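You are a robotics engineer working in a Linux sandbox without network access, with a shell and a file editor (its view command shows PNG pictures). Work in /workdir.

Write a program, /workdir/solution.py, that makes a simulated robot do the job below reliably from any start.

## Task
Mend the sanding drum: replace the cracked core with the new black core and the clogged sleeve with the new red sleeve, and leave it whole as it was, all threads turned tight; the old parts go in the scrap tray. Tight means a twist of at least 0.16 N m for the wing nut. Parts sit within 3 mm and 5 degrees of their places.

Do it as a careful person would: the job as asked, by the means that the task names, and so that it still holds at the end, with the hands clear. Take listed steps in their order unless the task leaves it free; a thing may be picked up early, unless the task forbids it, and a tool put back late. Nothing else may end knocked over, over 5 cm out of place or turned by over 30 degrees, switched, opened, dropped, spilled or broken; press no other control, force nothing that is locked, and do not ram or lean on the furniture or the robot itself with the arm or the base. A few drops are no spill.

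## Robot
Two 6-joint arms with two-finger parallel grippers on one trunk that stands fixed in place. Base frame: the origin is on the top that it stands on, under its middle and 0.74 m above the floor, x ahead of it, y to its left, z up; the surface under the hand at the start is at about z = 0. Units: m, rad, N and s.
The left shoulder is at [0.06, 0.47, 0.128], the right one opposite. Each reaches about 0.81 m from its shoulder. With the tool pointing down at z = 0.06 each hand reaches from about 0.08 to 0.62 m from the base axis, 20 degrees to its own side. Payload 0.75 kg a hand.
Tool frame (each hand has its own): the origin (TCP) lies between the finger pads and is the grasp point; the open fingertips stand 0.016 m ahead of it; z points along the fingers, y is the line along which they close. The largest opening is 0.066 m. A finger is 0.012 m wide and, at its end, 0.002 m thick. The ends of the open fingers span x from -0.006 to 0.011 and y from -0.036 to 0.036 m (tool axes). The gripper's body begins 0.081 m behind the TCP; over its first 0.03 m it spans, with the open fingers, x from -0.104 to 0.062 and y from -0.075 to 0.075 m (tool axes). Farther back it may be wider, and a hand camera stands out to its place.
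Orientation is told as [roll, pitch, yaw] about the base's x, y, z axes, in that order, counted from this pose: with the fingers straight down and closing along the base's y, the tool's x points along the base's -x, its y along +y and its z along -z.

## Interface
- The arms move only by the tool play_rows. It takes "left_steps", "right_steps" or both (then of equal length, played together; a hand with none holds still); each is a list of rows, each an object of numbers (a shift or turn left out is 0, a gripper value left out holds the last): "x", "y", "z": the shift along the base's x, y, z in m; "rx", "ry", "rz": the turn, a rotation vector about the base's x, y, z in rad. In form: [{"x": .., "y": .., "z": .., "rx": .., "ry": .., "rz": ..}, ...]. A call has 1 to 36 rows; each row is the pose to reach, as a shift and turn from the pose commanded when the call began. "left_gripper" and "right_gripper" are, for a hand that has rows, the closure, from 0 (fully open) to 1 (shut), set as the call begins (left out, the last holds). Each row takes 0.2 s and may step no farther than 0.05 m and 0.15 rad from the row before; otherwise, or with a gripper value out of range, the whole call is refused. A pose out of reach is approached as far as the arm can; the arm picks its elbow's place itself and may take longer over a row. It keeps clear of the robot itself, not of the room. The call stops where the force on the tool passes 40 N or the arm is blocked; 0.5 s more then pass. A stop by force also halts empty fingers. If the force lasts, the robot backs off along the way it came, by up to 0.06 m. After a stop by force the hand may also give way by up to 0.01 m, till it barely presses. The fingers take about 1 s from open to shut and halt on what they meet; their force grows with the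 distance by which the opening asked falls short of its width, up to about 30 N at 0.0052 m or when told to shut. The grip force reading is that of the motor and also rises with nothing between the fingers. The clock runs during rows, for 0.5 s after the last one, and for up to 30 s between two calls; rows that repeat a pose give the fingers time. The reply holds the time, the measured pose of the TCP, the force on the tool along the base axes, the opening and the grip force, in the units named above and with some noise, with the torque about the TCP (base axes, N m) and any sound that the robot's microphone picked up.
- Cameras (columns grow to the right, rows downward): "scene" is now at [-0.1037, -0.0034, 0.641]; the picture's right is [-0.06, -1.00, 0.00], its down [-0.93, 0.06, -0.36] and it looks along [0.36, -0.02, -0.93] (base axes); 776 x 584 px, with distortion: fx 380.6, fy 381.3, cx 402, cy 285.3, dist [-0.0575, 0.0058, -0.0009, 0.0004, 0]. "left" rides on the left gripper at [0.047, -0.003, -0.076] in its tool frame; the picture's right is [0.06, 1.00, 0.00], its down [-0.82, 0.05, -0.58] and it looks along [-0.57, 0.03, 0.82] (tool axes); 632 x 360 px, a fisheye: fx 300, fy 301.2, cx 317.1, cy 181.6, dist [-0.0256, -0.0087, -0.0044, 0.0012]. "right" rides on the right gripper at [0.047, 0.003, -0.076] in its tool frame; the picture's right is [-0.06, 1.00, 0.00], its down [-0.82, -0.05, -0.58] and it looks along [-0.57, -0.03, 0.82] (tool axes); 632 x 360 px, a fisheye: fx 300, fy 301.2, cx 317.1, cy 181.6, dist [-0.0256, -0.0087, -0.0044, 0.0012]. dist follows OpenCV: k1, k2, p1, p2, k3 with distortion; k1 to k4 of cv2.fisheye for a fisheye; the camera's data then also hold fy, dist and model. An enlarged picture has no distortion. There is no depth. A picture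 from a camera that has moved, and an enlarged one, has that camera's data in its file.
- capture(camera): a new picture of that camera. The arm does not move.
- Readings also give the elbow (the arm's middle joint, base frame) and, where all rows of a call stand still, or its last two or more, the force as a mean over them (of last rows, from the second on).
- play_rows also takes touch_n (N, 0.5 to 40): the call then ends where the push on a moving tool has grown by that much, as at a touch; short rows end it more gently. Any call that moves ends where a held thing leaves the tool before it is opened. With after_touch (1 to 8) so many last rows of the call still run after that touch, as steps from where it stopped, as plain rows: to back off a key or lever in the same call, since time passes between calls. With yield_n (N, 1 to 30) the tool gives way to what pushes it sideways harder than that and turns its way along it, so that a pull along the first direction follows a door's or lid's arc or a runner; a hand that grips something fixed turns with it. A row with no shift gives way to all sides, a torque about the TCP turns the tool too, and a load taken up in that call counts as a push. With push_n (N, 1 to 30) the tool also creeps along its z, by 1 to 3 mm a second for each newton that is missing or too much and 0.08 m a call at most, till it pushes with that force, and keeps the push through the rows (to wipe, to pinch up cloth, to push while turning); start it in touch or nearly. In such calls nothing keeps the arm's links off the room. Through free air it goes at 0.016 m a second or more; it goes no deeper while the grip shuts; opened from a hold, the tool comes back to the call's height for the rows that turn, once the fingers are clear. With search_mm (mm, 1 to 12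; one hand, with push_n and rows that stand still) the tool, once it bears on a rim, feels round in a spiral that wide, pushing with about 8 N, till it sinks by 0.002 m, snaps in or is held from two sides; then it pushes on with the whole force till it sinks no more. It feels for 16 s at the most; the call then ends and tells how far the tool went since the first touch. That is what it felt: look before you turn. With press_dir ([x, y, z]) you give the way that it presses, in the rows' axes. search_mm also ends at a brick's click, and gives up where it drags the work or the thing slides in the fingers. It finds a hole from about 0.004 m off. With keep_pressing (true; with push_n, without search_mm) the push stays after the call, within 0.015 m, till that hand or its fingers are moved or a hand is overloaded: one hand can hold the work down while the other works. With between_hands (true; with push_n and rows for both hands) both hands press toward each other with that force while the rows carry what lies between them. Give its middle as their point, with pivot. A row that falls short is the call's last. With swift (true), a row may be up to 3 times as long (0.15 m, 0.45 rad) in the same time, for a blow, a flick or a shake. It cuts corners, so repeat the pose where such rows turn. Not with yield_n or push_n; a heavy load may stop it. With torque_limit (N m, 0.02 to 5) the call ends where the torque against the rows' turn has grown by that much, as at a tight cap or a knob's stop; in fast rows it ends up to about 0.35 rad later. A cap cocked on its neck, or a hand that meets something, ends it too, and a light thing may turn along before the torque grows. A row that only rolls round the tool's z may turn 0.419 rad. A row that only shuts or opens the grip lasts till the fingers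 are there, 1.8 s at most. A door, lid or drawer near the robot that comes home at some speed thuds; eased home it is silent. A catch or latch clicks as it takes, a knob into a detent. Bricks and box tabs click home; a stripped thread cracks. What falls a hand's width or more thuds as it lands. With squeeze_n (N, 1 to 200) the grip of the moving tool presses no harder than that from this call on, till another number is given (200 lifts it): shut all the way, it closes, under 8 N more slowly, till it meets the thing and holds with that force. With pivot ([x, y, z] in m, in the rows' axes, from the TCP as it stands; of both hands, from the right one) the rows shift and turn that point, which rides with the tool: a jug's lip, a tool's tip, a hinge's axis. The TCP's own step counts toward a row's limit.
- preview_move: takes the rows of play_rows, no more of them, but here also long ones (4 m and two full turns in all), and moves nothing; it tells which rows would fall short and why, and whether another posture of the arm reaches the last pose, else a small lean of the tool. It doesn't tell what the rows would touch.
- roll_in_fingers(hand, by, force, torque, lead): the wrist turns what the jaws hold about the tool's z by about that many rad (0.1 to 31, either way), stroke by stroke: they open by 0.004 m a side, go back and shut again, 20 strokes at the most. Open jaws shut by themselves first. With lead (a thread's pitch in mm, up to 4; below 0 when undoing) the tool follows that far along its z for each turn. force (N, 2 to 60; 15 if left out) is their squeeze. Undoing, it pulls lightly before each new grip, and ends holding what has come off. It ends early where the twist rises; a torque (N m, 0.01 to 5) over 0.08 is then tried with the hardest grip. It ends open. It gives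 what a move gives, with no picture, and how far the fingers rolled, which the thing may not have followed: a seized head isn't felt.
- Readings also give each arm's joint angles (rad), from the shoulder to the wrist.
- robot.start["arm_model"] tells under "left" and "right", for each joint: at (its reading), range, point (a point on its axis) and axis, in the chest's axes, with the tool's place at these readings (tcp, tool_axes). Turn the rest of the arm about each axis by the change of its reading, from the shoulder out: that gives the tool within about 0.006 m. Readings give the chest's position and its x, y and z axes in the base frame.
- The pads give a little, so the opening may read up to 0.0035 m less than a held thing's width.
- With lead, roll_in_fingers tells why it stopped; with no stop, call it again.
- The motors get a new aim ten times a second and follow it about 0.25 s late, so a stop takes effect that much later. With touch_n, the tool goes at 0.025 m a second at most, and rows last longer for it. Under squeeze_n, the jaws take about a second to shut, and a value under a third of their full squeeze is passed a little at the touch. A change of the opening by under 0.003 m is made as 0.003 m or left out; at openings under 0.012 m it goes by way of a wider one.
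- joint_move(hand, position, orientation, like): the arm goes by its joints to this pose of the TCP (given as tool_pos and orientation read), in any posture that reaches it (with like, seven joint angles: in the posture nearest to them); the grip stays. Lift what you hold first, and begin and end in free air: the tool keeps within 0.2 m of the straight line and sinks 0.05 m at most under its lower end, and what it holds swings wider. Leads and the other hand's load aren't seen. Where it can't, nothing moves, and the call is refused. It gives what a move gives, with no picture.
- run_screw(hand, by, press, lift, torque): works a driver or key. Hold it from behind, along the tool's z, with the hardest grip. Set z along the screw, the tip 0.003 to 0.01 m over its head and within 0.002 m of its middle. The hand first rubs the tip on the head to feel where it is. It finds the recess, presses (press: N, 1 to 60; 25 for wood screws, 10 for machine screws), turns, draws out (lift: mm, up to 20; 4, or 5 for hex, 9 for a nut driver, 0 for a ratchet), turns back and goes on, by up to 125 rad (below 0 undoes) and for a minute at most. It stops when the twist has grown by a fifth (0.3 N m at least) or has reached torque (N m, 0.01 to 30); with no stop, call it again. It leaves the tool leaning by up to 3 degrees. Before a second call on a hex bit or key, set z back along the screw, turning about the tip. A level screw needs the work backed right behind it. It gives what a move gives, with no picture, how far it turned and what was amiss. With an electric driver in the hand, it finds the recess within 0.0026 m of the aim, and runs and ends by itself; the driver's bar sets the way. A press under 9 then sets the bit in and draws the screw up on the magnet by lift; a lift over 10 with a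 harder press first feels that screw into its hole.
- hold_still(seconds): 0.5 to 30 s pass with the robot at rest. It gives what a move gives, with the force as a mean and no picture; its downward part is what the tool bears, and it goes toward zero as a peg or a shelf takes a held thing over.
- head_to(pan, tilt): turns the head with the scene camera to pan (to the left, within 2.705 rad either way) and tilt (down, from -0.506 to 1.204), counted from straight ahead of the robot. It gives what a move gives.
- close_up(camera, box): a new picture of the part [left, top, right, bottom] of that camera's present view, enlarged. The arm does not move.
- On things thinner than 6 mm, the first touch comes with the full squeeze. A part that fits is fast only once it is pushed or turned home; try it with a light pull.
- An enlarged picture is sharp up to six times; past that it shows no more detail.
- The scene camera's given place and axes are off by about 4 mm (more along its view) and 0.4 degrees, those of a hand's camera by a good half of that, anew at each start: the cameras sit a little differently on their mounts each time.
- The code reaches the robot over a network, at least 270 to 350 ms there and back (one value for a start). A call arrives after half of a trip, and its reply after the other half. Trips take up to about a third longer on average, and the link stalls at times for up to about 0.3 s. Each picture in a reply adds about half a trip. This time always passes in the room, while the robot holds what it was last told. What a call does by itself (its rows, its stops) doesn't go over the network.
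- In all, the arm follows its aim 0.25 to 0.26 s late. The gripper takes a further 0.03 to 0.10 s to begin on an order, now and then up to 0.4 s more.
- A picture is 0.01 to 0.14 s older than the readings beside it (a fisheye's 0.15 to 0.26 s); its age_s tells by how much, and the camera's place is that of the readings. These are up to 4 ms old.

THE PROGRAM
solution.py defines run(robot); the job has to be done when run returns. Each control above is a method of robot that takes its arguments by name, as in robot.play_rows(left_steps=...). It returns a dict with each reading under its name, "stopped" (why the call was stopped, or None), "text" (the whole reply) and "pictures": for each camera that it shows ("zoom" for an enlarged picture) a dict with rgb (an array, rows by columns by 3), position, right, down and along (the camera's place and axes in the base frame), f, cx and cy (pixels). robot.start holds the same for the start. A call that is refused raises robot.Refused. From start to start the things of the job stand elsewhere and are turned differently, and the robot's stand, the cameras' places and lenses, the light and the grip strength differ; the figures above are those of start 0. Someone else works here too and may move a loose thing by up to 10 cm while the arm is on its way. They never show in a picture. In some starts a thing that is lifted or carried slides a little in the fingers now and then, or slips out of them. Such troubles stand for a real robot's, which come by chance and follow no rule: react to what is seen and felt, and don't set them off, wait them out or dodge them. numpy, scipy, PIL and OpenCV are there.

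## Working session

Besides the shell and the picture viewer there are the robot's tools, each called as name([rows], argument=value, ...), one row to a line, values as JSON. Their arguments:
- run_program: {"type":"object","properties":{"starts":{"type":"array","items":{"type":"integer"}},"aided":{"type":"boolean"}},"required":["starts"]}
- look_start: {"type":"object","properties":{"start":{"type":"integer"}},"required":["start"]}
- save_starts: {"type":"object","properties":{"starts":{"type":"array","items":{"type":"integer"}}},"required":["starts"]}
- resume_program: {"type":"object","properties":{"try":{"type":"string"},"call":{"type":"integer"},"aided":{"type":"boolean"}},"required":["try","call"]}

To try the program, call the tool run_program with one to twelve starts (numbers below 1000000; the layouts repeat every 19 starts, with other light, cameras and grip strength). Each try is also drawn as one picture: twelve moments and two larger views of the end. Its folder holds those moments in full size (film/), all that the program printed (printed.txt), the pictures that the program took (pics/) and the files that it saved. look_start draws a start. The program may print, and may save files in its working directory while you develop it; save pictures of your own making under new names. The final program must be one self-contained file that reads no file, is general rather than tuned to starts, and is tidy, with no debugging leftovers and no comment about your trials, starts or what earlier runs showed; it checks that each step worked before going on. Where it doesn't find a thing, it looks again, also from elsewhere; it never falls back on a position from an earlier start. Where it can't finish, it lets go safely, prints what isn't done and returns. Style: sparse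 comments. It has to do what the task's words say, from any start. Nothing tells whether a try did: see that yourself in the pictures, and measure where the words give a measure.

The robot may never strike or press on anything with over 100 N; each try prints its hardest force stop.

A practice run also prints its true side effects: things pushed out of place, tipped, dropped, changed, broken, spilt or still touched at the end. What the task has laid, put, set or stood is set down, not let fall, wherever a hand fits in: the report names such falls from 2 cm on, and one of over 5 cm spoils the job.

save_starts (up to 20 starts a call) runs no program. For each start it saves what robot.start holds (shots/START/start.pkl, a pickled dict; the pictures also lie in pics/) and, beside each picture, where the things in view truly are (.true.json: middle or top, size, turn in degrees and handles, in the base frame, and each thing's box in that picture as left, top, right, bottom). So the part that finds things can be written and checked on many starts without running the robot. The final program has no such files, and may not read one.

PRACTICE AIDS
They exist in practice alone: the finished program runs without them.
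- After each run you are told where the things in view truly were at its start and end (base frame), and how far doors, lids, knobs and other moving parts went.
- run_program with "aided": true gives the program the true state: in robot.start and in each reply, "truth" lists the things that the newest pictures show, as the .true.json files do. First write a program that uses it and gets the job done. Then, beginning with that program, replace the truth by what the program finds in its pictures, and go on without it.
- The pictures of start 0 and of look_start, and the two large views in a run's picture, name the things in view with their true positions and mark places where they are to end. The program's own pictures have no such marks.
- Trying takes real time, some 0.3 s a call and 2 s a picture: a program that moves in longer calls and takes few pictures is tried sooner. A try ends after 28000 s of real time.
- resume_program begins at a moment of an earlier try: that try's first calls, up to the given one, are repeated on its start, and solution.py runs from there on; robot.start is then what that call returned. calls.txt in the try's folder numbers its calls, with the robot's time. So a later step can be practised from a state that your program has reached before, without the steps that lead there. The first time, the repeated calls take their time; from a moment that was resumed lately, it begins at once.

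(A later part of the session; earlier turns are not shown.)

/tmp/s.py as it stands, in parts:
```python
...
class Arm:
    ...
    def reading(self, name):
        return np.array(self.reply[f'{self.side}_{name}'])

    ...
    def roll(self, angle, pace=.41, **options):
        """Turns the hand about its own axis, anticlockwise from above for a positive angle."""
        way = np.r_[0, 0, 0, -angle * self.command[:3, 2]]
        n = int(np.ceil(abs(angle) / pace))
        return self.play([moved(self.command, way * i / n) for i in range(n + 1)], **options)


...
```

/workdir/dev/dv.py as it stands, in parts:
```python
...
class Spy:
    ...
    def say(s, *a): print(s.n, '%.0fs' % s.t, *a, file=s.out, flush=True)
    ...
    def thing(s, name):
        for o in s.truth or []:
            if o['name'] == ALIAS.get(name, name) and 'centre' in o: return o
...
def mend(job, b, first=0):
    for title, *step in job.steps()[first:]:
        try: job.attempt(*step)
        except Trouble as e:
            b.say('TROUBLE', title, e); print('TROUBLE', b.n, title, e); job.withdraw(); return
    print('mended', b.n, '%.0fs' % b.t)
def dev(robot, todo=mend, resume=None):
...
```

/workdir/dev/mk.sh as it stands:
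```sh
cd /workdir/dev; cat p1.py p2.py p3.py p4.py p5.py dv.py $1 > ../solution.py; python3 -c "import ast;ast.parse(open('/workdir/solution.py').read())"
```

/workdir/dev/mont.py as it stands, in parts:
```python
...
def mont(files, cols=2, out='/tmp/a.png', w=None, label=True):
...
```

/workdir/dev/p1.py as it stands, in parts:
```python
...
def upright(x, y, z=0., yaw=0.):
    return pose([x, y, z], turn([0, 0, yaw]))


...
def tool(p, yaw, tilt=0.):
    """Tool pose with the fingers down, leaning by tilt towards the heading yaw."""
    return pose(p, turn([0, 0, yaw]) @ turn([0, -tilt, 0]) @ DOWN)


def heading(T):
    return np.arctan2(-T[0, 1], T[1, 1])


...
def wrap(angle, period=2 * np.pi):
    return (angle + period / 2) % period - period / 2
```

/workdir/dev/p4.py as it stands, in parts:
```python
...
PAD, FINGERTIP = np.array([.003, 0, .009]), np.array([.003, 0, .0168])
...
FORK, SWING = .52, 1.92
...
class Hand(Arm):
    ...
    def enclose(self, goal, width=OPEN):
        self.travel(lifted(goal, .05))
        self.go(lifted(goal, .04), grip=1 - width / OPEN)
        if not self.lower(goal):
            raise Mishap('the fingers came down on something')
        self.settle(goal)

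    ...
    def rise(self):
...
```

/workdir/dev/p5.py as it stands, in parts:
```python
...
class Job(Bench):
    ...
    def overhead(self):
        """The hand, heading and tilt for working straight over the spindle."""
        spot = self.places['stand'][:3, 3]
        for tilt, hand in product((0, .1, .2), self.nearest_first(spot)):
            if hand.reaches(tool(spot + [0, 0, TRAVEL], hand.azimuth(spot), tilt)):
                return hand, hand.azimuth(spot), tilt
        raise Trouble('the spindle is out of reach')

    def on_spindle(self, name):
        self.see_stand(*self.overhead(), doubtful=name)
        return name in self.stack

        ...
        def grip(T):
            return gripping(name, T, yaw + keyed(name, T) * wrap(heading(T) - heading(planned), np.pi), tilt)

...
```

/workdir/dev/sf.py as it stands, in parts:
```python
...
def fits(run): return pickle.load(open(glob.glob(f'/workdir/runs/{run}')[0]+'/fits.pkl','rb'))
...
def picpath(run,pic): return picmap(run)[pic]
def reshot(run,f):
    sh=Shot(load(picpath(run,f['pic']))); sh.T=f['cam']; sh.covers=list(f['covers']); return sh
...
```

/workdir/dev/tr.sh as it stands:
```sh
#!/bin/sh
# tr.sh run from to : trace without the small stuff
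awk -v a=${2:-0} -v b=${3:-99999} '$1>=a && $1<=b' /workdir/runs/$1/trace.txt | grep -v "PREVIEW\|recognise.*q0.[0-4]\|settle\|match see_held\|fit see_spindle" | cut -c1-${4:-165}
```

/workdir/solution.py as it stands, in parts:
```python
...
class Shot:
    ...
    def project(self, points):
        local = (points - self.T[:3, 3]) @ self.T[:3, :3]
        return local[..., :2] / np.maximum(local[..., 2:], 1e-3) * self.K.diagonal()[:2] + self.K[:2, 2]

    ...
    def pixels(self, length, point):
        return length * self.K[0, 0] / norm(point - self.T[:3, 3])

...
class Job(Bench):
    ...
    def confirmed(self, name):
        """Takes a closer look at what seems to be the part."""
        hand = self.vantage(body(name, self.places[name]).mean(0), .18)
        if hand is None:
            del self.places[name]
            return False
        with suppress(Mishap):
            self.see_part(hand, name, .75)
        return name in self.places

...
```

run_program(starts=[105,106,107,108,109,110,111,112,113,114,115,116])

```text
start 105: the program ran to its end; ended at 796 s after 376 calls; force stops 0; side effects: none; picture: runs/045_start105/film.png
truly, at the start (base frame, m): guide wheel middle [0.3, 0.04, 0.068], turned -90.0 degrees; black core middle [0.247, 0.283, 0.025], turned 170.0 degrees; red sleeve middle [0.294, 0.157, 0.025], turned -171.0 degrees; clamp washer middle [0.3, 0.04, 0.13], turned -90.0 degrees; wing nut middle [0.3, 0.04, 0.149], turned -90.0 degrees; clogged sleeve middle [0.3, 0.04, 0.099], turned -90.0 degrees; scrap tray top [0.174, -0.149, 0.004], turned -79.0 degrees
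truly, at the end (base frame, m): guide wheel middle [0.3, 0.04, 0.068], turned -92.0 degrees; black core middle [0.3, 0.04, 0.099], turned 51.0 degrees; red sleeve middle [0.3, 0.04, 0.099], turned 78.0 degrees; clamp washer middle [0.3, 0.04, 0.13], turned -4.0 degrees; wing nut middle [0.3, 0.04, 0.149], turned 171.0 degrees; cracked core middle [0.182, -0.186, 0.029], turned -46.0 degrees; clogged sleeve middle [0.167, -0.112, 0.029], turned -124.0 degrees; scrap tray top [0.174, -0.148, 0.004], turned -79.0 degrees
The sanding drum is mended.

start 106: the program ran to its end; ended at 747 s after 380 calls; force stops 0; side effects: none; picture: runs/045_start106/film.png
truly, at the start (base frame, m): guide wheel middle [0.25, -0.06, 0.068], turned -90.0 degrees; black core middle [0.252, 0.289, 0.025], turned -172.0 degrees; red sleeve middle [0.208, 0.192, 0.025], turned -150.0 degrees; clamp washer middle [0.25, -0.06, 0.13], turned -90.0 degrees; wing nut middle [0.25, -0.06, 0.149], turned -90.0 degrees; clogged sleeve middle [0.25, -0.06, 0.099], turned -90.0 degrees; scrap tray top [0.187, -0.239, 0.004], turned -79.0 degrees; leaflet middle [0.446, -0.009, 0.133], turned -100.0 degrees; scrap tray middle [0.187, -0.239, 0.018], turned -79.0 degrees
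truly, at the end (base frame, m): guide wheel middle [0.25, -0.061, 0.068], turned -90.0 degrees; black core middle [0.25, -0.06, 0.099], turned 175.0 degrees; red sleeve middle [0.251, -0.061, 0.099], turned -155.0 degrees; clamp washer middle [0.251, -0.06, 0.13], turned -90.0 degrees; wing nut middle [0.25, -0.06, 0.149], turned 157.0 degrees; cracked core middle [0.195, -0.273, 0.029], turned -57.0 degrees; clogged sleeve middle [0.18, -0.201, 0.029], turned -61.0 degrees; scrap tray top [0.187, -0.238, 0.004], turned -79.0 degrees; scrap tray middle [0.187, -0.238, 0.018], turned -79.0 degrees; oil can middle [0.58, 0.47, 0.093], turned -60.0 degrees
Trying again: the red sleeve is not where it was.
The sanding drum is mended.

start 107: the program ran to its end; ended at 782 s after 386 calls; force stops 0; side effects: none; picture: runs/045_start107/film.png
truly, at the start (base frame, m): guide wheel middle [0.3, 0.04, 0.068], turned -90.0 degrees; black core middle [0.194, 0.11, 0.025], turned 25.0 degrees; red sleeve middle [0.363, 0.177, 0.025], turned 21.0 degrees; clamp washer middle [0.3, 0.04, 0.13], turned -90.0 degrees; wing nut middle [0.3, 0.04, 0.149], turned -90.0 degrees; clogged sleeve middle [0.3, 0.04, 0.099], turned -90.0 degrees; scrap tray top [0.257, -0.167, 0.004], turned -86.0 degrees; scrap tray middle [0.257, -0.167, 0.018], turned -86.0 degrees; leaflet middle [0.548, 0.064, 0.133], turned -85.0 degrees
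truly, at the end (base frame, m): guide wheel middle [0.3, 0.04, 0.068], turned -89.0 degrees; black core middle [0.3, 0.04, 0.099], turned 33.0 degrees; red sleeve middle [0.3, 0.041, 0.099], turned 4.0 degrees; clamp washer middle [0.3, 0.04, 0.13], turned -90.0 degrees; wing nut middle [0.3, 0.04, 0.149], turned 34.0 degrees; cracked core middle [0.258, -0.204, 0.029], turned -58.0 degrees; clogged sleeve middle [0.255, -0.128, 0.029], turned -66.0 degrees; scrap tray top [0.257, -0.166, 0.004], turned -86.0 degrees; scrap tray middle [0.257, -0.166, 0.018], turned -86.0 degrees; oil can middle [0.63, 0.57, 0.093], turned -60.0 degrees
The sanding drum is mended.

start 108: the program ran to its end; ended at 785 s after 376 calls; force stops 0; side effects: none; picture: runs/045_start108/film.png
truly, at the start (base frame, m): guide wheel middle [0.3, -0.01, 0.068], turned -90.0 degrees; black core middle [0.327, 0.171, 0.025], turned 15.0 degrees; red sleeve middle [0.162, 0.253, 0.025], turned 60.0 degrees; clamp washer middle [0.3, -0.01, 0.13], turned -90.0 degrees; wing nut middle [0.3, -0.01, 0.149], turned -90.0 degrees; clogged sleeve middle [0.3, -0.01, 0.099], turned -90.0 degrees; scrap tray top [0.169, -0.286, 0.004], turned -51.0 degrees; scrap tray middle [0.169, -0.286, 0.018], turned -51.0 degrees; leaflet middle [0.597, -0.002, 0.133], turned -85.0 degrees
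truly, at the end (base frame, m): guide wheel middle [0.3, -0.011, 0.068], turned -91.0 degrees; black core middle [0.3, -0.01, 0.099], turned -1.0 degrees; red sleeve middle [0.3, -0.011, 0.099], turned 61.0 degrees; clamp washer middle [0.3, -0.01, 0.13], turned -176.0 degrees; wing nut middle [0.3, -0.01, 0.149], turned -177.0 degrees; cracked core middle [0.191, -0.315, 0.029], turned -19.0 degrees; clogged sleeve middle [0.148, -0.26, 0.029], turned -44.0 degrees; scrap tray top [0.169, -0.286, 0.004], turned -51.0 degrees; scrap tray middle [0.169, -0.286, 0.018], turned -51.0 degrees; oil can middle [0.63, 0.52, 0.093], turned -60.0 degrees
The sanding drum is mended.

start 109: the program ran to its end; ended at 829 s after 390 calls; force stops 0; side effects: none; picture: runs/045_start109/film.png
truly, at the start (base frame, m): guide wheel middle [0.3, 0.09, 0.068], turned -90.0 degrees; black core middle [0.15, 0.099, 0.025], turned -115.0 degrees; red sleeve middle [0.398, 0.204, 0.025], turned 17.0 degrees; clamp washer middle [0.3, 0.09, 0.13], turned -90.0 degrees; wing nut middle [0.3, 0.09, 0.149], turned -90.0 degrees; clogged sleeve middle [0.3, 0.09, 0.099], turned -90.0 degrees; scrap tray top [0.352, -0.141, 0.004], turned -103.0 degrees; scrap tray middle [0.352, -0.141, 0.018], turned -103.0 degrees; leaflet middle [0.585, 0.155, 0.133], turned -94.0 degrees
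truly, at the end (base frame, m): guide wheel middle [0.301, 0.09, 0.068], turned -89.0 degrees; black core middle [0.3, 0.09, 0.099], turned -97.0 degrees; red sleeve middle [0.3, 0.09, 0.099], turned -2.0 degrees; clamp washer middle [0.3, 0.089, 0.13], turned -94.0 degrees; wing nut middle [0.3, 0.09, 0.149], turned 36.0 degrees; cracked core middle [0.344, -0.18, 0.029], turned -83.0 degrees; clogged sleeve middle [0.361, -0.107, 0.029], turned -72.0 degrees; scrap tray top [0.352, -0.141, 0.004], turned -103.0 degrees
The sanding drum is mended.

start 110: the program ran to its end; ended at 801 s after 377 calls; force stops 0; side effects: none; picture: runs/045_start110/film.png
truly, at the start (base frame, m): guide wheel middle [0.2, 0.09, 0.068], turned -90.0 degrees; black core middle [0.085, 0.151, 0.025], turned -11.0 degrees; red sleeve middle [0.102, 0.263, 0.025], turned 56.0 degrees; clamp washer middle [0.2, 0.09, 0.13], turned -90.0 degrees; wing nut middle [0.2, 0.09, 0.149], turned -90.0 degrees; clogged sleeve middle [0.2, 0.09, 0.099], turned -90.0 degrees; scrap tray top [0.141, -0.205, 0.004], turned -115.0 degrees; leaflet middle [0.461, 0.185, 0.133], turned -74.0 degrees; oil can middle [0.53, 0.62, 0.093], turned -60.0 degrees; scrap tray middle [0.141, -0.205, 0.018], turned -115.0 degrees
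truly, at the end (base frame, m): guide wheel middle [0.2, 0.089, 0.068], turned -90.0 degrees; black core middle [0.2, 0.09, 0.099], turned -26.0 degrees; red sleeve middle [0.2, 0.089, 0.099], turned 64.0 degrees; clamp washer middle [0.2, 0.089, 0.13], turned -88.0 degrees; wing nut middle [0.2, 0.09, 0.149], turned 25.0 degrees; cracked core middle [0.127, -0.24, 0.029], turned -106.0 degrees; clogged sleeve middle [0.157, -0.169, 0.029], turned -94.0 degrees; scrap tray top [0.142, -0.203, 0.004], turned -115.0 degrees; oil can middle [0.53, 0.62, 0.093], turned -60.0 degrees; leaflet middle [0.461, 0.185, 0.133], turned -74.0 degrees; scrap tray middle [0.142, -0.203, 0.018], turned -115.0 degrees
The sanding drum is mended.

start 111: the program ran to its end; ended at 832 s after 408 calls; force stops 0; side effects: none; picture: runs/045_start111/film.png
truly, at the start (base frame, m): guide wheel middle [0.3, 0.09, 0.068], turned -90.0 degrees; black core middle [0.332, 0.208, 0.025], turned -118.0 degrees; red sleeve middle [0.04, 0.267, 0.025], turned 79.0 degrees; clamp washer middle [0.3, 0.09, 0.13], turned -90.0 degrees; wing nut middle [0.3, 0.09, 0.149], turned -90.0 degrees; clogged sleeve middle [0.3, 0.09, 0.099], turned -90.0 degrees; scrap tray top [0.338, -0.187, 0.004], turned -65.0 degrees; leaflet middle [0.566, 0.225, 0.133], turned -102.0 degrees; scrap tray middle [0.338, -0.187, 0.018], turned -65.0 degrees
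truly, at the end (base frame, m): guide wheel middle [0.3, 0.089, 0.068], turned -92.0 degrees; black core middle [0.3, 0.09, 0.099], turned -134.0 degrees; red sleeve middle [0.299, 0.091, 0.099], turned 111.0 degrees; clamp washer middle [0.3, 0.089, 0.13], turned -93.0 degrees; wing nut middle [0.3, 0.09, 0.149], turned 33.0 degrees; cracked core middle [0.353, -0.221, 0.029], turned -46.0 degrees; clogged sleeve middle [0.325, -0.155, 0.029], turned -93.0 degrees; scrap tray top [0.339, -0.187, 0.004], turned -65.0 degrees; scrap tray middle [0.339, -0.187, 0.018], turned -65.0 degrees; leaflet middle [0.566, 0.225, 0.133], turned -102.0 degrees
Trying again: the washer has left the fingers.
The sanding drum is mended.

start 112: the program ran to its end; ended at 774 s after 387 calls; force stops 0; side effects: none; picture: runs/045_start112/film.png
truly, at the start (base frame, m): guide wheel middle [0.3, 0.09, 0.068], turned -90.0 degrees; black core middle [0.304, 0.226, 0.025], turned 105.0 degrees; red sleeve middle [0.094, 0.195, 0.025], turned -30.0 degrees; clamp washer middle [0.3, 0.09, 0.13], turned -90.0 degrees; wing nut middle [0.3, 0.09, 0.149], turned -90.0 degrees; clogged sleeve middle [0.3, 0.09, 0.099], turned -90.0 degrees; scrap tray top [0.219, -0.255, 0.004], turned -96.0 degrees; scrap tray middle [0.219, -0.255, 0.018], turned -96.0 degrees; leaflet middle [0.575, 0.08, 0.133], turned -82.0 degrees
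truly, at the end (base frame, m): guide wheel middle [0.301, 0.09, 0.068], turned -90.0 degrees; black core middle [0.3, 0.09, 0.099], turned 86.0 degrees; red sleeve middle [0.3, 0.09, 0.099], turned -7.0 degrees; clamp washer middle [0.3, 0.09, 0.13], turned -95.0 degrees; wing nut middle [0.3, 0.09, 0.149], turned 35.0 degrees; cracked core middle [0.216, -0.293, 0.029], turned -65.0 degrees; clogged sleeve middle [0.223, -0.218, 0.029], turned -108.0 degrees; scrap tray top [0.22, -0.253, 0.004], turned -96.0 degrees; scrap tray middle [0.22, -0.253, 0.018], turned -96.0 degrees
The sanding drum is mended.

start 113: the program ran to its end; ended at 884 s after 428 calls; force stops 0; side effects: none; picture: runs/045_start113/film.png
truly, at the start (base frame, m): guide wheel middle [0.3, 0.09, 0.068], turned -90.0 degrees; black core middle [0.219, 0.196, 0.025], turned 176.0 degrees; red sleeve middle [0.308, 0.283, 0.025], turned 82.0 degrees; clamp washer middle [0.3, 0.09, 0.13], turned -90.0 degrees; wing nut middle [0.3, 0.09, 0.149], turned -90.0 degrees; clogged sleeve middle [0.3, 0.09, 0.099], turned -90.0 degrees; scrap tray top [0.272, -0.207, 0.004], turned -79.0 degrees; scrap tray middle [0.272, -0.207, 0.018], turned -79.0 degrees; leaflet middle [0.553, -0.02, 0.133], turned -81.0 degrees
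truly, at the end (base frame, m): guide wheel middle [0.3, 0.09, 0.068], turned -90.0 degrees; black core middle [0.3, 0.09, 0.099], turned 28.0 degrees; red sleeve middle [0.3, 0.09, 0.099], turned 66.0 degrees; clamp washer middle [0.3, 0.09, 0.13], turned -95.0 degrees; wing nut middle [0.3, 0.09, 0.149], turned 33.0 degrees; cracked core middle [0.28, -0.242, 0.029], turned -67.0 degrees; clogged sleeve middle [0.266, -0.171, 0.029], turned -102.0 degrees; scrap tray top [0.273, -0.206, 0.004], turned -80.0 degrees; scrap tray middle [0.273, -0.206, 0.018], turned -80.0 degrees
Trying again: the cracked core has left the fingers.
Trying again: the black core is not where it was.
The sanding drum is mended.

start 114: the program ran to its end; ended at 760 s after 370 calls; force stops 0; side effects: none; picture: runs/045_start114/film.png
truly, at the start (base frame, m): guide wheel middle [0.2, -0.01, 0.068], turned -90.0 degrees; black core middle [0.18, 0.303, 0.025], turned 166.0 degrees; red sleeve middle [0.007, 0.253, 0.025], turned -158.0 degrees; clamp washer middle [0.2, -0.01, 0.13], turned -90.0 degrees; wing nut middle [0.2, -0.01, 0.149], turned -90.0 degrees; clogged sleeve middle [0.2, -0.01, 0.099], turned -90.0 degrees; scrap tray top [0.161, -0.278, 0.004], turned -99.0 degrees; scrap tray middle [0.161, -0.278, 0.018], turned -99.0 degrees; leaflet middle [0.416, -0.065, 0.133], turned -84.0 degrees
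truly, at the end (base frame, m): guide wheel middle [0.2, -0.011, 0.068], turned -90.0 degrees; black core middle [0.2, -0.01, 0.099], turned 88.0 degrees; red sleeve middle [0.2, -0.011, 0.099], turned 172.0 degrees; clamp washer middle [0.2, -0.01, 0.13], turned -61.0 degrees; wing nut middle [0.2, -0.01, 0.149], turned -177.0 degrees; cracked core middle [0.154, -0.313, 0.029], turned -104.0 degrees; clogged sleeve middle [0.166, -0.248, 0.029], turned -84.0 degrees; scrap tray top [0.161, -0.278, 0.004], turned -99.0 degrees; oil can middle [0.53, 0.52, 0.093], turned -60.0 degrees; scrap tray middle [0.161, -0.278, 0.018], turned -99.0 degrees
The sanding drum is mended.

start 115: the program ran to its end; ended at 807 s after 387 calls; force stops 0; side effects: none; picture: runs/045_start115/film.png
truly, at the start (base frame, m): guide wheel middle [0.3, 0.09, 0.068], turned -90.0 degrees; black core middle [0.197, 0.394, 0.025], turned 142.0 degrees; red sleeve middle [0.212, 0.269, 0.025], turned 114.0 degrees; clamp washer middle [0.3, 0.09, 0.13], turned -90.0 degrees; wing nut middle [0.3, 0.09, 0.149], turned -90.0 degrees; clogged sleeve middle [0.3, 0.09, 0.099], turned -90.0 degrees; scrap tray top [0.167, -0.215, 0.004], turned -93.0 degrees; scrap tray middle [0.167, -0.215, 0.018], turned -93.0 degrees
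truly, at the end (base frame, m): guide wheel middle [0.3, 0.089, 0.068], turned -91.0 degrees; black core middle [0.3, 0.09, 0.099], turned 112.0 degrees; red sleeve middle [0.3, 0.09, 0.099], turned 111.0 degrees; clamp washer middle [0.3, 0.09, 0.13], turned -97.0 degrees; wing nut middle [0.3, 0.09, 0.149], turned 36.0 degrees; cracked core middle [0.167, -0.252, 0.029], turned -65.0 degrees; clogged sleeve middle [0.169, -0.179, 0.029], turned -73.0 degrees; scrap tray top [0.168, -0.214, 0.004], turned -93.0 degrees; scrap tray middle [0.168, -0.214, 0.018], turned -93.0 degrees
The sanding drum is mended.

start 116: the program ran to its end; ended at 791 s after 396 calls; force stops 0; side effects: none; picture: runs/045_start116/film.png
truly, at the start (base frame, m): guide wheel middle [0.3, 0.09, 0.068], turned -90.0 degrees; black core middle [0.406, 0.124, 0.025], turned -120.0 degrees; red sleeve middle [0.32, 0.251, 0.025], turned -37.0 degrees; clamp washer middle [0.3, 0.09, 0.13], turned -90.0 degrees; wing nut middle [0.3, 0.09, 0.149], turned -90.0 degrees; clogged sleeve middle [0.3, 0.09, 0.099], turned -90.0 degrees; scrap tray top [0.368, -0.098, 0.004], turned -62.0 degrees; leaflet middle [0.622, 0.151, 0.133], turned -89.0 degrees
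truly, at the end (base frame, m): guide wheel middle [0.301, 0.09, 0.068], turned -91.0 degrees; black core middle [0.3, 0.09, 0.099], turned -148.0 degrees; red sleeve middle [0.301, 0.09, 0.099], turned -48.0 degrees; clamp washer middle [0.3, 0.089, 0.13], turned -90.0 degrees; wing nut middle [0.3, 0.09, 0.149], turned 36.0 degrees; cracked core middle [0.386, -0.132, 0.029], turned -42.0 degrees; clogged sleeve middle [0.35, -0.064, 0.029], turned -94.0 degrees; scrap tray top [0.369, -0.098, 0.004], turned -62.0 degrees
The sanding drum is mended.
```

```bash
cd /workdir/dev; cat > e19.py <<'E'
def breakaway(job, b):
    hand = job.overhead()[0]
    job.on_spindle('wing nut'); y0 = b.thing('wing nut')['yaw']
    hand, azimuth, tilt = job.overhead()
    twist = wrap(heading(hand.stand @ job.nut) + np.pi / 2 - azimuth + .35, np.pi) - .35
    goal = tool(hand.stand[:3, 3] + [0, 0, .151], azimuth, tilt) @ upright(0, 0, -PAD[2], -twist)
    hand.enclose(goal); hand.grip(FORK); hand.roll(.8, .1)
    t = []
    for _ in range(45):
        hand.roll(.03); t.append(-hand.reading('torque')[2])
    hand.roll(-.3); hand.grip(0); hand.rise(); job.on_spindle('wing nut')
    s = np.convolve(t, np.ones(3) / 3, 'valid'); b.say('BREAK', np.round(t, 2))
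    print('breakaway peak %.2f, free %.2f, nut turned %.0f' % (s.max(), np.median(t[:6]), wrap(b.thing('wing nut')['yaw'] - y0, 360)), 'tilts', [b.thing(n)['tilt'] for n in job.stack if b.thing(n)])
def todo(job, b):
    mend(job, b)
    if 'wing nut' in job.stack: breakaway(job, b)
def run(robot):
    dev(robot, todo)
E
sh mk.sh e19.py
```

```text
(no output)
```

run_program(starts=[117,118,119,120,121,122,123,124,125,126,127,128], aided=true)

```text
start 117: the program ran to its end; ended at 865 s after 447 calls; force stops 0; side effects: none; picture: runs/046_start117/film.png
truly, at the start (base frame, m): guide wheel middle [0.15, 0.09, 0.068], turned -90.0 degrees; black core middle [0.201, 0.234, 0.025], turned -144.0 degrees; red sleeve middle [0.046, 0.127, 0.025], turned 147.0 degrees; clamp washer middle [0.15, 0.09, 0.13], turned -90.0 degrees; wing nut middle [0.15, 0.09, 0.149], turned -90.0 degrees; clogged sleeve middle [0.15, 0.09, 0.099], turned -90.0 degrees; scrap tray top [0.186, -0.256, 0.004], turned -60.0 degrees; leaflet middle [0.434, 0.216, 0.133], turned -84.0 degrees; oil can middle [0.48, 0.62, 0.093], turned -60.0 degrees; scrap tray middle [0.186, -0.256, 0.018], turned -60.0 degrees
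truly, at the end (base frame, m): guide wheel middle [0.15, 0.089, 0.068], turned -90.0 degrees; black core middle [0.15, 0.09, 0.099], turned -179.0 degrees; red sleeve middle [0.151, 0.089, 0.099], turned 135.0 degrees; clamp washer middle [0.15, 0.091, 0.13], turned -167.0 degrees; wing nut middle [0.15, 0.09, 0.149], turned -98.0 degrees; cracked core middle [0.206, -0.288, 0.029], turned -79.0 degrees; clogged sleeve middle [0.174, -0.223, 0.029], turned -105.0 degrees; scrap tray top [0.187, -0.254, 0.004], turned -60.0 degrees; leaflet middle [0.434, 0.216, 0.133], turned -84.0 degrees; scrap tray middle [0.187, -0.254, 0.018], turned -60.0 degrees
Trying again: the washer has left the fingers.
mended 387 777s
breakaway peak 0.34, free 0.12, nut turned 70 tilts [0, 0, 180, 0]

start 118: the program ran to its end; ended at 884 s after 442 calls; force stops 0; side effects: none; picture: runs/046_start118/film.png
truly, at the start (base frame, m): guide wheel middle [0.2, 0.09, 0.068], turned -90.0 degrees; black core middle [0.005, 0.248, 0.025], turned 39.0 degrees; red sleeve middle [0.092, 0.104, 0.025], turned 59.0 degrees; clamp washer middle [0.2, 0.09, 0.13], turned -90.0 degrees; wing nut middle [0.2, 0.09, 0.149], turned -90.0 degrees; clogged sleeve middle [0.2, 0.09, 0.099], turned -90.0 degrees; scrap tray top [0.259, -0.258, 0.004], turned -93.0 degrees; leaflet middle [0.411, 0.222, 0.133], turned -82.0 degrees; scrap tray middle [0.259, -0.258, 0.018], turned -93.0 degrees
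truly, at the end (base frame, m): guide wheel middle [0.2, 0.089, 0.068], turned -89.0 degrees; black core middle [0.2, 0.09, 0.099], turned 72.0 degrees; red sleeve middle [0.2, 0.089, 0.099], turned 74.0 degrees; clamp washer middle [0.2, 0.09, 0.13], turned -86.0 degrees; wing nut middle [0.2, 0.09, 0.149], turned 91.0 degrees; cracked core middle [0.256, -0.296, 0.029], turned -83.0 degrees; clogged sleeve middle [0.261, -0.224, 0.029], turned -116.0 degrees; scrap tray top [0.26, -0.256, 0.004], turned -93.0 degrees; leaflet middle [0.411, 0.222, 0.133], turned -82.0 degrees; scrap tray middle [0.26, -0.256, 0.018], turned -93.0 degrees
mended 382 792s
breakaway peak 0.31, free 0.06, nut turned 67 tilts [0, 0, 0, 0]

start 119: the program ran to its end; ended at 871 s after 432 calls; force stops 0; side effects: none; picture: runs/046_start119/film.png
truly, at the start (base frame, m): guide wheel middle [0.25, 0.04, 0.068], turned -90.0 degrees; black core middle [0.203, 0.162, 0.025], turned -24.0 degrees; red sleeve middle [0.352, 0.354, 0.025], turned 63.0 degrees; clamp washer middle [0.25, 0.04, 0.13], turned -90.0 degrees; wing nut middle [0.25, 0.04, 0.149], turned -90.0 degrees; clogged sleeve middle [0.25, 0.04, 0.099], turned -90.0 degrees; scrap tray top [0.178, -0.221, 0.004], turned -114.0 degrees; scrap tray middle [0.178, -0.221, 0.018], turned -114.0 degrees; leaflet middle [0.459, -0.08, 0.133], turned -81.0 degrees
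truly, at the end (base frame, m): guide wheel middle [0.249, 0.04, 0.068], turned -89.0 degrees; black core middle [0.25, 0.04, 0.099], turned -80.0 degrees; red sleeve middle [0.25, 0.04, 0.099], turned -11.0 degrees; clamp washer middle [0.249, 0.04, 0.13], turned -87.0 degrees; wing nut middle [0.25, 0.04, 0.149], turned 93.0 degrees; cracked core middle [0.164, -0.254, 0.029], turned -97.0 degrees; clogged sleeve middle [0.194, -0.189, 0.029], turned -95.0 degrees; scrap tray top [0.179, -0.22, 0.004], turned -114.0 degrees; leaflet middle [0.459, -0.08, 0.133], turned -81.0 degrees; scrap tray middle [0.179, -0.22, 0.018], turned -114.0 degrees
mended 372 780s
breakaway peak 0.34, free 0.06, nut turned 67 tilts [0, 0, 0, 0]

start 120: the program ran to its end; ended at 849 s after 437 calls; force stops 0; side effects: none; picture: runs/046_start120/film.png
truly, at the start (base frame, m): guide wheel middle [0.25, -0.06, 0.068], turned -90.0 degrees; black core middle [0.344, -0.062, 0.025], turned 26.0 degrees; red sleeve middle [0.16, 0.272, 0.025], turned -118.0 degrees; clamp washer middle [0.25, -0.06, 0.13], turned -90.0 degrees; wing nut middle [0.25, -0.06, 0.149], turned -90.0 degrees; clogged sleeve middle [0.25, -0.06, 0.099], turned -90.0 degrees; scrap tray top [0.326, -0.33, 0.004], turned -82.0 degrees; scrap tray middle [0.326, -0.33, 0.018], turned -82.0 degrees; leaflet middle [0.561, 0.006, 0.133], turned -90.0 degrees
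truly, at the end (base frame, m): guide wheel middle [0.25, -0.06, 0.068], turned -90.0 degrees; black core middle [0.25, -0.06, 0.099], turned 79.0 degrees; red sleeve middle [0.25, -0.06, 0.099], turned -142.0 degrees; clamp washer middle [0.25, -0.06, 0.13], turned -90.0 degrees; wing nut middle [0.25, -0.06, 0.149], turned 44.0 degrees; cracked core middle [0.329, -0.366, 0.029], turned -76.0 degrees; clogged sleeve middle [0.323, -0.295, 0.029], turned -64.0 degrees; scrap tray top [0.326, -0.33, 0.004], turned -82.0 degrees; scrap tray middle [0.326, -0.33, 0.018], turned -82.0 degrees; leaflet middle [0.561, 0.006, 0.133], turned -90.0 degrees; oil can middle [0.58, 0.47, 0.093], turned -60.0 degrees
mended 377 760s
breakaway peak 0.33, free 0.00, nut turned 67 tilts [0, 0, 0, 0]

start 121: the program ran to its end; ended at 953 s after 488 calls; force stops 0; side effects: none; picture: runs/046_start121/film.png
truly, at the start (base frame, m): guide wheel middle [0.25, 0.09, 0.068], turned -90.0 degrees; black core middle [0.321, 0.333, 0.025], turned -32.0 degrees; red sleeve middle [0.227, 0.25, 0.025], turned -161.0 degrees; clamp washer middle [0.25, 0.09, 0.13], turned -90.0 degrees; wing nut middle [0.25, 0.09, 0.149], turned -90.0 degrees; cracked core middle [0.25, 0.09, 0.099], turned -90.0 degrees; clogged sleeve middle [0.25, 0.09, 0.099], turned -90.0 degrees; scrap tray top [0.114, -0.188, 0.004], turned -118.0 degrees; leaflet middle [0.533, 0.208, 0.133], turned -80.0 degrees; oil can middle [0.58, 0.62, 0.093], turned -60.0 degrees
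truly, at the end (base frame, m): guide wheel middle [0.251, 0.09, 0.068], turned -89.0 degrees; black core middle [0.25, 0.089, 0.099], turned -68.0 degrees; red sleeve middle [0.251, 0.089, 0.099], turned -172.0 degrees; clamp washer middle [0.25, 0.089, 0.13], turned -87.0 degrees; wing nut middle [0.25, 0.09, 0.149], turned 93.0 degrees; cracked core middle [0.098, -0.22, 0.029], turned -93.0 degrees; clogged sleeve middle [0.132, -0.155, 0.029], turned -99.0 degrees; scrap tray top [0.115, -0.186, 0.004], turned -118.0 degrees; leaflet middle [0.533, 0.208, 0.133], turned -80.0 degrees; scrap tray middle [0.115, -0.186, 0.018], turned -118.0 degrees
Trying again: the washer has left the fingers.
Trying again: the washer has left the fingers.
mended 428 866s
breakaway peak 0.30, free 0.01, nut turned 63 tilts [0, 0, 0, 0]

start 122: the program ran to its end; ended at 885 s after 469 calls; force stops 0; side effects: none; picture: runs/046_start122/film.png
truly, at the start (base frame, m): guide wheel middle [0.3, -0.06, 0.068], turned -90.0 degrees; black core middle [0.135, 0.053, 0.025], turned -164.0 degrees; red sleeve middle [0.277, 0.086, 0.025], turned 94.0 degrees; clamp washer middle [0.3, -0.06, 0.13], turned -90.0 degrees; wing nut middle [0.3, -0.06, 0.149], turned -90.0 degrees; clogged sleeve middle [0.3, -0.06, 0.099], turned -90.0 degrees; scrap tray top [0.356, -0.344, 0.004], turned -118.0 degrees; leaflet middle [0.542, 0.044, 0.133], turned -89.0 degrees; scrap tray middle [0.356, -0.344, 0.018], turned -118.0 degrees
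truly, at the end (base frame, m): guide wheel middle [0.3, -0.06, 0.068], turned -90.0 degrees; black core middle [0.3, -0.06, 0.099], turned 116.0 degrees; red sleeve middle [0.3, -0.06, 0.099], turned 89.0 degrees; clamp washer middle [0.3, -0.06, 0.13], turned -88.0 degrees; wing nut middle [0.3, -0.06, 0.149], turned 37.0 degrees; cracked core middle [0.34, -0.376, 0.029], turned -84.0 degrees; clogged sleeve middle [0.374, -0.316, 0.029], turned -95.0 degrees; scrap tray top [0.356, -0.344, 0.004], turned -118.0 degrees; leaflet middle [0.542, 0.044, 0.133], turned -89.0 degrees; scrap tray middle [0.356, -0.344, 0.018], turned -118.0 degrees; oil can middle [0.63, 0.47, 0.093], turned -60.0 degrees
Trying again: the washer has left the fingers.
mended 405 798s
breakaway peak 0.31, free 0.08, nut turned 69 tilts [0, 0, 0, 0]

start 123: the program ran to its end; ended at 946 s after 482 calls; force stops 0; side effects: none; picture: runs/046_start123/film.png
truly, at the start (base frame, m): guide wheel middle [0.25, 0.04, 0.068], turned -90.0 degrees; black core middle [0.131, -0.012, 0.025], turned 65.0 degrees; red sleeve middle [0.299, 0.209, 0.025], turned -87.0 degrees; clamp washer middle [0.25, 0.04, 0.13], turned -90.0 degrees; wing nut middle [0.25, 0.04, 0.149], turned -90.0 degrees; clogged sleeve middle [0.25, 0.04, 0.099], turned -90.0 degrees; scrap tray top [0.224, -0.226, 0.004], turned -85.0 degrees; scrap tray middle [0.224, -0.226, 0.018], turned -85.0 degrees; leaflet middle [0.5, 0.057, 0.133], turned -84.0 degrees
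truly, at the end (base frame, m): guide wheel middle [0.251, 0.04, 0.068], turned -89.0 degrees; black core middle [0.25, 0.039, 0.099], turned 12.0 degrees; red sleeve middle [0.25, 0.039, 0.099], turned -105.0 degrees; clamp washer middle [0.25, 0.04, 0.13], turned -62.0 degrees; wing nut middle [0.25, 0.04, 0.149], turned 92.0 degrees; cracked core middle [0.228, -0.262, 0.029], turned -81.0 degrees; clogged sleeve middle [0.223, -0.189, 0.029], turned -73.0 degrees; scrap tray top [0.225, -0.224, 0.004], turned -85.0 degrees; leaflet middle [0.5, 0.057, 0.133], turned -84.0 degrees; scrap tray middle [0.225, -0.224, 0.018], turned -85.0 degrees
Trying again: the fingers missed the washer.
mended 421 854s
breakaway peak 0.31, free 0.07, nut turned 62 tilts [0, 0, 0, 0]

start 124: the program ran to its end; ended at 903 s after 450 calls; force stops 0; side effects: none; picture: runs/046_start124/film.png
truly, at the start (base frame, m): guide wheel middle [0.3, 0.04, 0.068], turned -90.0 degrees; black core middle [0.247, 0.283, 0.025], turned 170.0 degrees; red sleeve middle [0.294, 0.157, 0.025], turned -171.0 degrees; clamp washer middle [0.3, 0.04, 0.13], turned -90.0 degrees; wing nut middle [0.3, 0.04, 0.149], turned -90.0 degrees; cracked core middle [0.3, 0.04, 0.099], turned -90.0 degrees; clogged sleeve middle [0.3, 0.04, 0.099], turned -90.0 degrees; scrap tray top [0.174, -0.149, 0.004], turned -79.0 degrees; leaflet middle [0.482, -0.077, 0.133], turned -89.0 degrees
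truly, at the end (base frame, m): guide wheel middle [0.3, 0.04, 0.068], turned -89.0 degrees; black core middle [0.301, 0.04, 0.099], turned 39.0 degrees; red sleeve middle [0.301, 0.04, 0.099], turned 137.0 degrees; clamp washer middle [0.3, 0.04, 0.13], turned -85.0 degrees; wing nut middle [0.3, 0.04, 0.149], turned 50.0 degrees; cracked core middle [0.185, -0.186, 0.029], turned -44.0 degrees; clogged sleeve middle [0.167, -0.11, 0.029], turned -123.0 degrees; scrap tray top [0.175, -0.148, 0.004], turned -79.0 degrees; leaflet middle [0.482, -0.077, 0.133], turned -89.0 degrees; scrap tray middle [0.175, -0.148, 0.018], turned -79.0 degrees
mended 389 808s
breakaway peak 0.32, free 0.03, nut turned 75 tilts [0, 0, 0, 0]

start 125: the program ran to its end; ended at 875 s after 452 calls; force stops 0; side effects: none; picture: runs/046_start125/film.png
truly, at the start (base frame, m): guide wheel middle [0.25, -0.06, 0.068], turned -90.0 degrees; black core middle [0.252, 0.289, 0.025], turned -172.0 degrees; red sleeve middle [0.208, 0.192, 0.025], turned -150.0 degrees; clamp washer middle [0.25, -0.06, 0.13], turned -90.0 degrees; wing nut middle [0.25, -0.06, 0.149], turned -90.0 degrees; clogged sleeve middle [0.25, -0.06, 0.099], turned -90.0 degrees; scrap tray top [0.187, -0.239, 0.004], turned -79.0 degrees; leaflet middle [0.446, -0.009, 0.133], turned -100.0 degrees; scrap tray middle [0.187, -0.239, 0.018], turned -79.0 degrees
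truly, at the end (base frame, m): guide wheel middle [0.25, -0.06, 0.068], turned -89.0 degrees; black core middle [0.25, -0.059, 0.099], turned 177.0 degrees; red sleeve middle [0.25, -0.059, 0.099], turned -155.0 degrees; clamp washer middle [0.25, -0.061, 0.13], turned 53.0 degrees; wing nut middle [0.25, -0.06, 0.149], turned -139.0 degrees; cracked core middle [0.192, -0.273, 0.029], turned -85.0 degrees; clogged sleeve middle [0.179, -0.201, 0.029], turned -90.0 degrees; scrap tray top [0.187, -0.238, 0.004], turned -79.0 degrees; leaflet middle [0.446, -0.009, 0.133], turned -100.0 degrees; scrap tray middle [0.187, -0.238, 0.018], turned -79.0 degrees; oil can middle [0.58, 0.47, 0.093], turned -60.0 degrees
mended 391 784s
breakaway peak 0.36, free 0.08, nut turned 64 tilts [0, 0, 0, 0]

start 126: the program ran to its end; ended at 918 s after 454 calls; force stops 0; side effects: none; picture: runs/046_start126/film.png
truly, at the start (base frame, m): guide wheel middle [0.3, 0.04, 0.068], turned -90.0 degrees; black core middle [0.194, 0.11, 0.025], turned 25.0 degrees; red sleeve middle [0.363, 0.178, 0.025], turned 21.0 degrees; clamp washer middle [0.3, 0.04, 0.13], turned -90.0 degrees; wing nut middle [0.3, 0.04, 0.149], turned -90.0 degrees; clogged sleeve middle [0.3, 0.04, 0.099], turned -90.0 degrees; scrap tray top [0.257, -0.167, 0.004], turned -86.0 degrees; leaflet middle [0.548, 0.064, 0.133], turned -85.0 degrees; scrap tray middle [0.257, -0.167, 0.018], turned -86.0 degrees
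truly, at the end (base frame, m): guide wheel middle [0.3, 0.04, 0.068], turned -90.0 degrees; black core middle [0.3, 0.04, 0.099], turned 33.0 degrees; red sleeve middle [0.3, 0.04, 0.099], turned 2.0 degrees; clamp washer middle [0.3, 0.04, 0.13], turned -90.0 degrees; wing nut middle [0.3, 0.04, 0.149], turned 96.0 degrees; cracked core middle [0.26, -0.205, 0.029], turned -60.0 degrees; clogged sleeve middle [0.258, -0.128, 0.029], turned -65.0 degrees; scrap tray top [0.258, -0.166, 0.004], turned -86.0 degrees; leaflet middle [0.548, 0.064, 0.133], turned -85.0 degrees; scrap tray middle [0.258, -0.166, 0.018], turned -86.0 degrees
mended 389 818s
breakaway peak 0.32, free 0.08, nut turned 62 tilts [0, 0, 0, 0]

start 127: the program ran to its end; ended at 837 s after 437 calls; force stops 0; side effects: none; picture: runs/046_start127/film.png
truly, at the start (base frame, m): guide wheel middle [0.3, -0.01, 0.068], turned -90.0 degrees; black core middle [0.327, 0.171, 0.025], turned 15.0 degrees; red sleeve middle [0.162, 0.253, 0.025], turned 60.0 degrees; clamp washer middle [0.3, -0.01, 0.13], turned -90.0 degrees; wing nut middle [0.3, -0.01, 0.149], turned -90.0 degrees; clogged sleeve middle [0.3, -0.01, 0.099], turned -90.0 degrees; scrap tray top [0.169, -0.286, 0.004], turned -51.0 degrees; scrap tray middle [0.169, -0.286, 0.018], turned -51.0 degrees; leaflet middle [0.597, -0.002, 0.133], turned -85.0 degrees
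truly, at the end (base frame, m): guide wheel middle [0.3, -0.01, 0.068], turned -89.0 degrees; black core middle [0.3, -0.01, 0.099], turned -1.0 degrees; red sleeve middle [0.3, -0.011, 0.099], turned 61.0 degrees; clamp washer middle [0.3, -0.011, 0.13], turned -176.0 degrees; wing nut middle [0.3, -0.01, 0.149], turned -46.0 degrees; cracked core middle [0.19, -0.31, 0.029], turned 157.0 degrees; clogged sleeve middle [0.146, -0.258, 0.029], turned -27.0 degrees; scrap tray top [0.169, -0.286, 0.004], turned -51.0 degrees; leaflet middle [0.597, -0.002, 0.133], turned -85.0 degrees; scrap tray middle [0.169, -0.286, 0.018], turned -51.0 degrees; oil can middle [0.63, 0.52, 0.093], turned -60.0 degrees
mended 377 748s
breakaway peak 0.36, free 0.04, nut turned 68 tilts [0, 0, 0, 0]

start 128: the program ran to its end; ended at 998 s after 524 calls; force stops 0; side effects: none; picture: runs/046_start128/film.png
truly, at the start (base frame, m): guide wheel middle [0.3, 0.09, 0.068], turned -90.0 degrees; black core middle [0.15, 0.099, 0.025], turned -115.0 degrees; red sleeve middle [0.398, 0.204, 0.025], turned 17.0 degrees; clamp washer middle [0.3, 0.09, 0.13], turned -90.0 degrees; wing nut middle [0.3, 0.09, 0.149], turned -90.0 degrees; clogged sleeve middle [0.3, 0.09, 0.099], turned -90.0 degrees; scrap tray top [0.352, -0.141, 0.004], turned -103.0 degrees; scrap tray middle [0.352, -0.141, 0.018], turned -103.0 degrees; leaflet middle [0.585, 0.155, 0.133], turned -94.0 degrees
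truly, at the end (base frame, m): guide wheel middle [0.3, 0.089, 0.068], turned -90.0 degrees; black core middle [0.299, 0.09, 0.099], turned -104.0 degrees; red sleeve middle [0.299, 0.09, 0.099], turned -3.0 degrees; clamp washer middle [0.3, 0.089, 0.13], turned -91.0 degrees; wing nut middle [0.3, 0.09, 0.149], turned 104.0 degrees; cracked core middle [0.343, -0.18, 0.029], turned -83.0 degrees; clogged sleeve middle [0.362, -0.106, 0.029], turned -78.0 degrees; scrap tray top [0.352, -0.141, 0.004], turned -103.0 degrees; leaflet middle [0.585, 0.155, 0.133], turned -94.0 degrees; scrap tray middle [0.352, -0.141, 0.018], turned -103.0 degrees
Trying again: the black core has shifted in the fingers.
mended 463 910s
breakaway peak 0.30, free 0.02, nut turned 68 tilts [0, 0, 0, 0]
```

```bash
cd /workdir/dev; cp old/final_045.py ../solution.py; ./tr.sh 046_start117 | grep "see_part washer\|MISHAP\|pick.*washer\|search" | cut -c1-150; cat > t32.py <<'E'
from sf import *
ims=[]
for run in ('046_start117','046_start118'):
    F=[f for f in fits(run) if f['who'].startswith('see_part') and len(f['shape'])==4]
    for f in (F[0],F[-1]):
        sh=reshot(run,f); c=sh.project(f['T'][:3,3]+[0,0,.006]).astype(int); r=int(sh.pixels(.034,f['T'][:3,3]))
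        im=cv2.imread(picpath(run,f['pic']))[max(0,c[1]-r):c[1]+r,max(0,c[0]-r):c[0]+r]; im=cv2.resize(im,(380,380),interpolation=cv2.INTER_CUBIC)
        cv2.putText(im,'%s t%s'%(run[-3:],[o['tilt'] for o in f['truth'] if o['name']=='clamp washer']),(5,20),0,.6,(255,0,0),2); ims.append(im)
mont(ims,4,w=380)
E
python3 t32.py
```

```text
114 258s   pick l [152.9  89.9 184.1] r[ -0.2  -0.2 -76.1] F[-0.1 -0.8 -5.2] w0.0486 washer [151  90 191] y-90.0 t0
116 262s MISHAP set_down Mishap('the washer has left the fingers') ['set_down:1255', 'travel:704', 'go:652']
119 266s STEP search washer
127 282s   see_part washer [123 224   6] y-137.0 t180
127 282s   search [125.8 224.   -0.3] r[ -0.   -0.  -90.8] foot [126 224   0] washer [123 224   6] y-137.0 t180
265 518s   see_part washer [123 224   6] y-137.0 t180
267 520s   see_part washer [123 224   6] y-137.0 t180
275 537s   pick l [125.8 223.9 184.6] r[  0.2   0.3 -46.5] F[ 0.3 -0.9 -6. ] w0.0499 washer [122 225 191] y-137.0 t180
```

View /tmp/a.png

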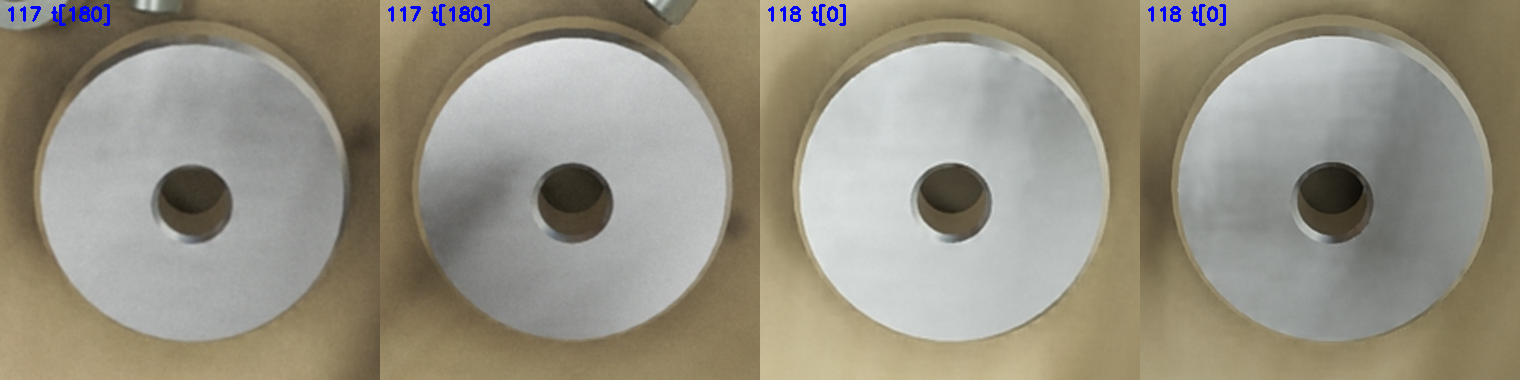

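```bash
cd /workdir/dev; ./tr.sh 046_start123 | grep -B7 -A9 "missed" | grep -v "match\|fit " | cut -c1-170; echo; grep -B8 -A16 "shifted" ../runs/046_start128/trace.txt | grep -v "PREVIEW\|settle" | cut -c1-170
```

```text
271 529s   carry red sleeve [250  39  99] y-105.0 t0
271 529s STEP carry washer stand
273 529s   plan ('washer', 'stand', 0.003) -> left yaw -1.06 tilt 0.00 end 0.00
275 535s   see_part washer [166 267   6] y-84.0 t0
277 537s   see_part washer [166 267   6] y-84.0 t0
286 551s MISHAP pick Mishap('the fingers missed the washer') ['pick:1221']
289 558s STEP carry washer stand
289 558s STEP search washer
291 560s   see_stand l [251.6  37.1  -0.7] r[ 0.   0.  -1.1] off [  13.   -8.   10.    8.  -45. -105.] nut z144.6 yaw -7 n2 
295 567s     recognise spotted q0.98 [ 87.5 220.4   1.6] r[  0.3  -0.6 164.9] at [ 88 221   0]
297 575s   see_part washer [ 91 221   6] y-77.0 t0
297 575s   search [ 95.6 223.2  -1.5] r[  0.    0.  164.9] foot [ 96 223  -2] washer [ 91 221   6] y-77.0 t0

205 407s     match see_part q1.00 [148.2  96.7  -2.2] r[ 0.   0.1 -0.1] d [-0.4 -1.4 -2.2]
205 407s   see_part black core [150  99  25] y-115.0 t0
207 409s     match see_part q1.00 [148.2  96.5  -1.6] r[0.1 0.1 0.9] d [ 0.  -0.2  0.6]
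207 409s   see_part black core [150  99  25] y-115.0 t0
215 426s   pick l [145.9  98.1 171.2] r[  0.3   0.4 -75.8] F[ 1.5 -1.  -5.2] w0.0429 black core [147 101 178] y-118.0 t1
218 429s     match see_held q0.31 [310.5  65.7 168.7] r[  0.4  -0.1 -57.9] d [-3.2  1.1 -3.6]
218 429s   see_held l [313.8  64.6 172.3] r[  0.3   0.  -57.7] F[-6.6 10.9 -6.5] w0.0429 black core [314  68 179] y-100.0 t1
218 429s MISHAP thread_on Mishap('the black core has shifted in the fingers') ['thread_on:1305']
221 433s     match see_held q0.42 [149.6  88.1  58.4] r[ -4.6  -5.9 -76. ] d [ 0.6 -3.   0.5]
221 433s   see_held l [149.   91.1  57.9] r[  0.    0.1 -76.1] F[ 1.3 -1.5  2.9] w0.0423 black core [151  90  65] y-123.0 t12
230 449s     match see_held q0.55 [390.  354.1  55.1] r[  0.8   2.7 -19.2] d [-1.6  0.2 -7.7]
230 449s   see_held l [391.6 353.9  62.8] r[  0.2  -0.3 -19.2] F[1.3 0.4 3. ] w0.0423 black core [390 356  69] y-66.0 t1
239 465s     match see_held q0.51 [167.3 -28.6  50.6] r[  1.8   2.  -77.8] d [-0.8  1.6 -6.6]
239 465s   see_held l [168.1 -30.3  57.1] r[  0.5   0.5 -77.8] F[ 0.6 -1.1  2.4] w0.0422 black core [170 -27  64] y-124.0 t0
248 480s     match see_held q0.35 [ 86.9 129.5  58.3] r[  1.2   2.9 -41.4] d [-2.2  1.3 -2.9]
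248 480s   see_held l [ 89.1 128.2  61.2] r[  0.   -0.1 -41.4] F[-0.1 -0.6  2.1] w0.0423 black core [ 88 131  68] y-88.0 t1
257 494s     match see_held q0.63 [186.6 152.3  51.7] r[  1.8   2.4 -67.5] d [-2.   2.2 -8.4]
257 494s   see_held l [186.6 152.3  51.7] r[  1.8   2.4 -67.5] F[-0.3 -0.4  3.3] w0.0423 black core [189 154  67] y-114.0 t1
263 503s   release l [190.3 148.9   5.2] r[  1.2   1.7 -67.3] F[-2.1  4.9 25. ] w0.0423 black core [191 152  25] y-114.0 t0
268 509s     match see_part q1.00 [190.2 150.1  -1.6] r[  0.    0.  -67.6] d [ 0.2  0.1 -1.6]
268 509s   see_part black core [191 152  25] y-114.0 t0
269 512s STEP carry black core stand
271 512s   plan ('black core', 'stand', 0.003) -> left yaw -1.18 tilt 0.00 end 0.00
273 515s     match see_part q1.00 [190.3 150.1  -1.5] r[  0.    0.1 -67. ] d [ 0.  -0.1  0.2]
```

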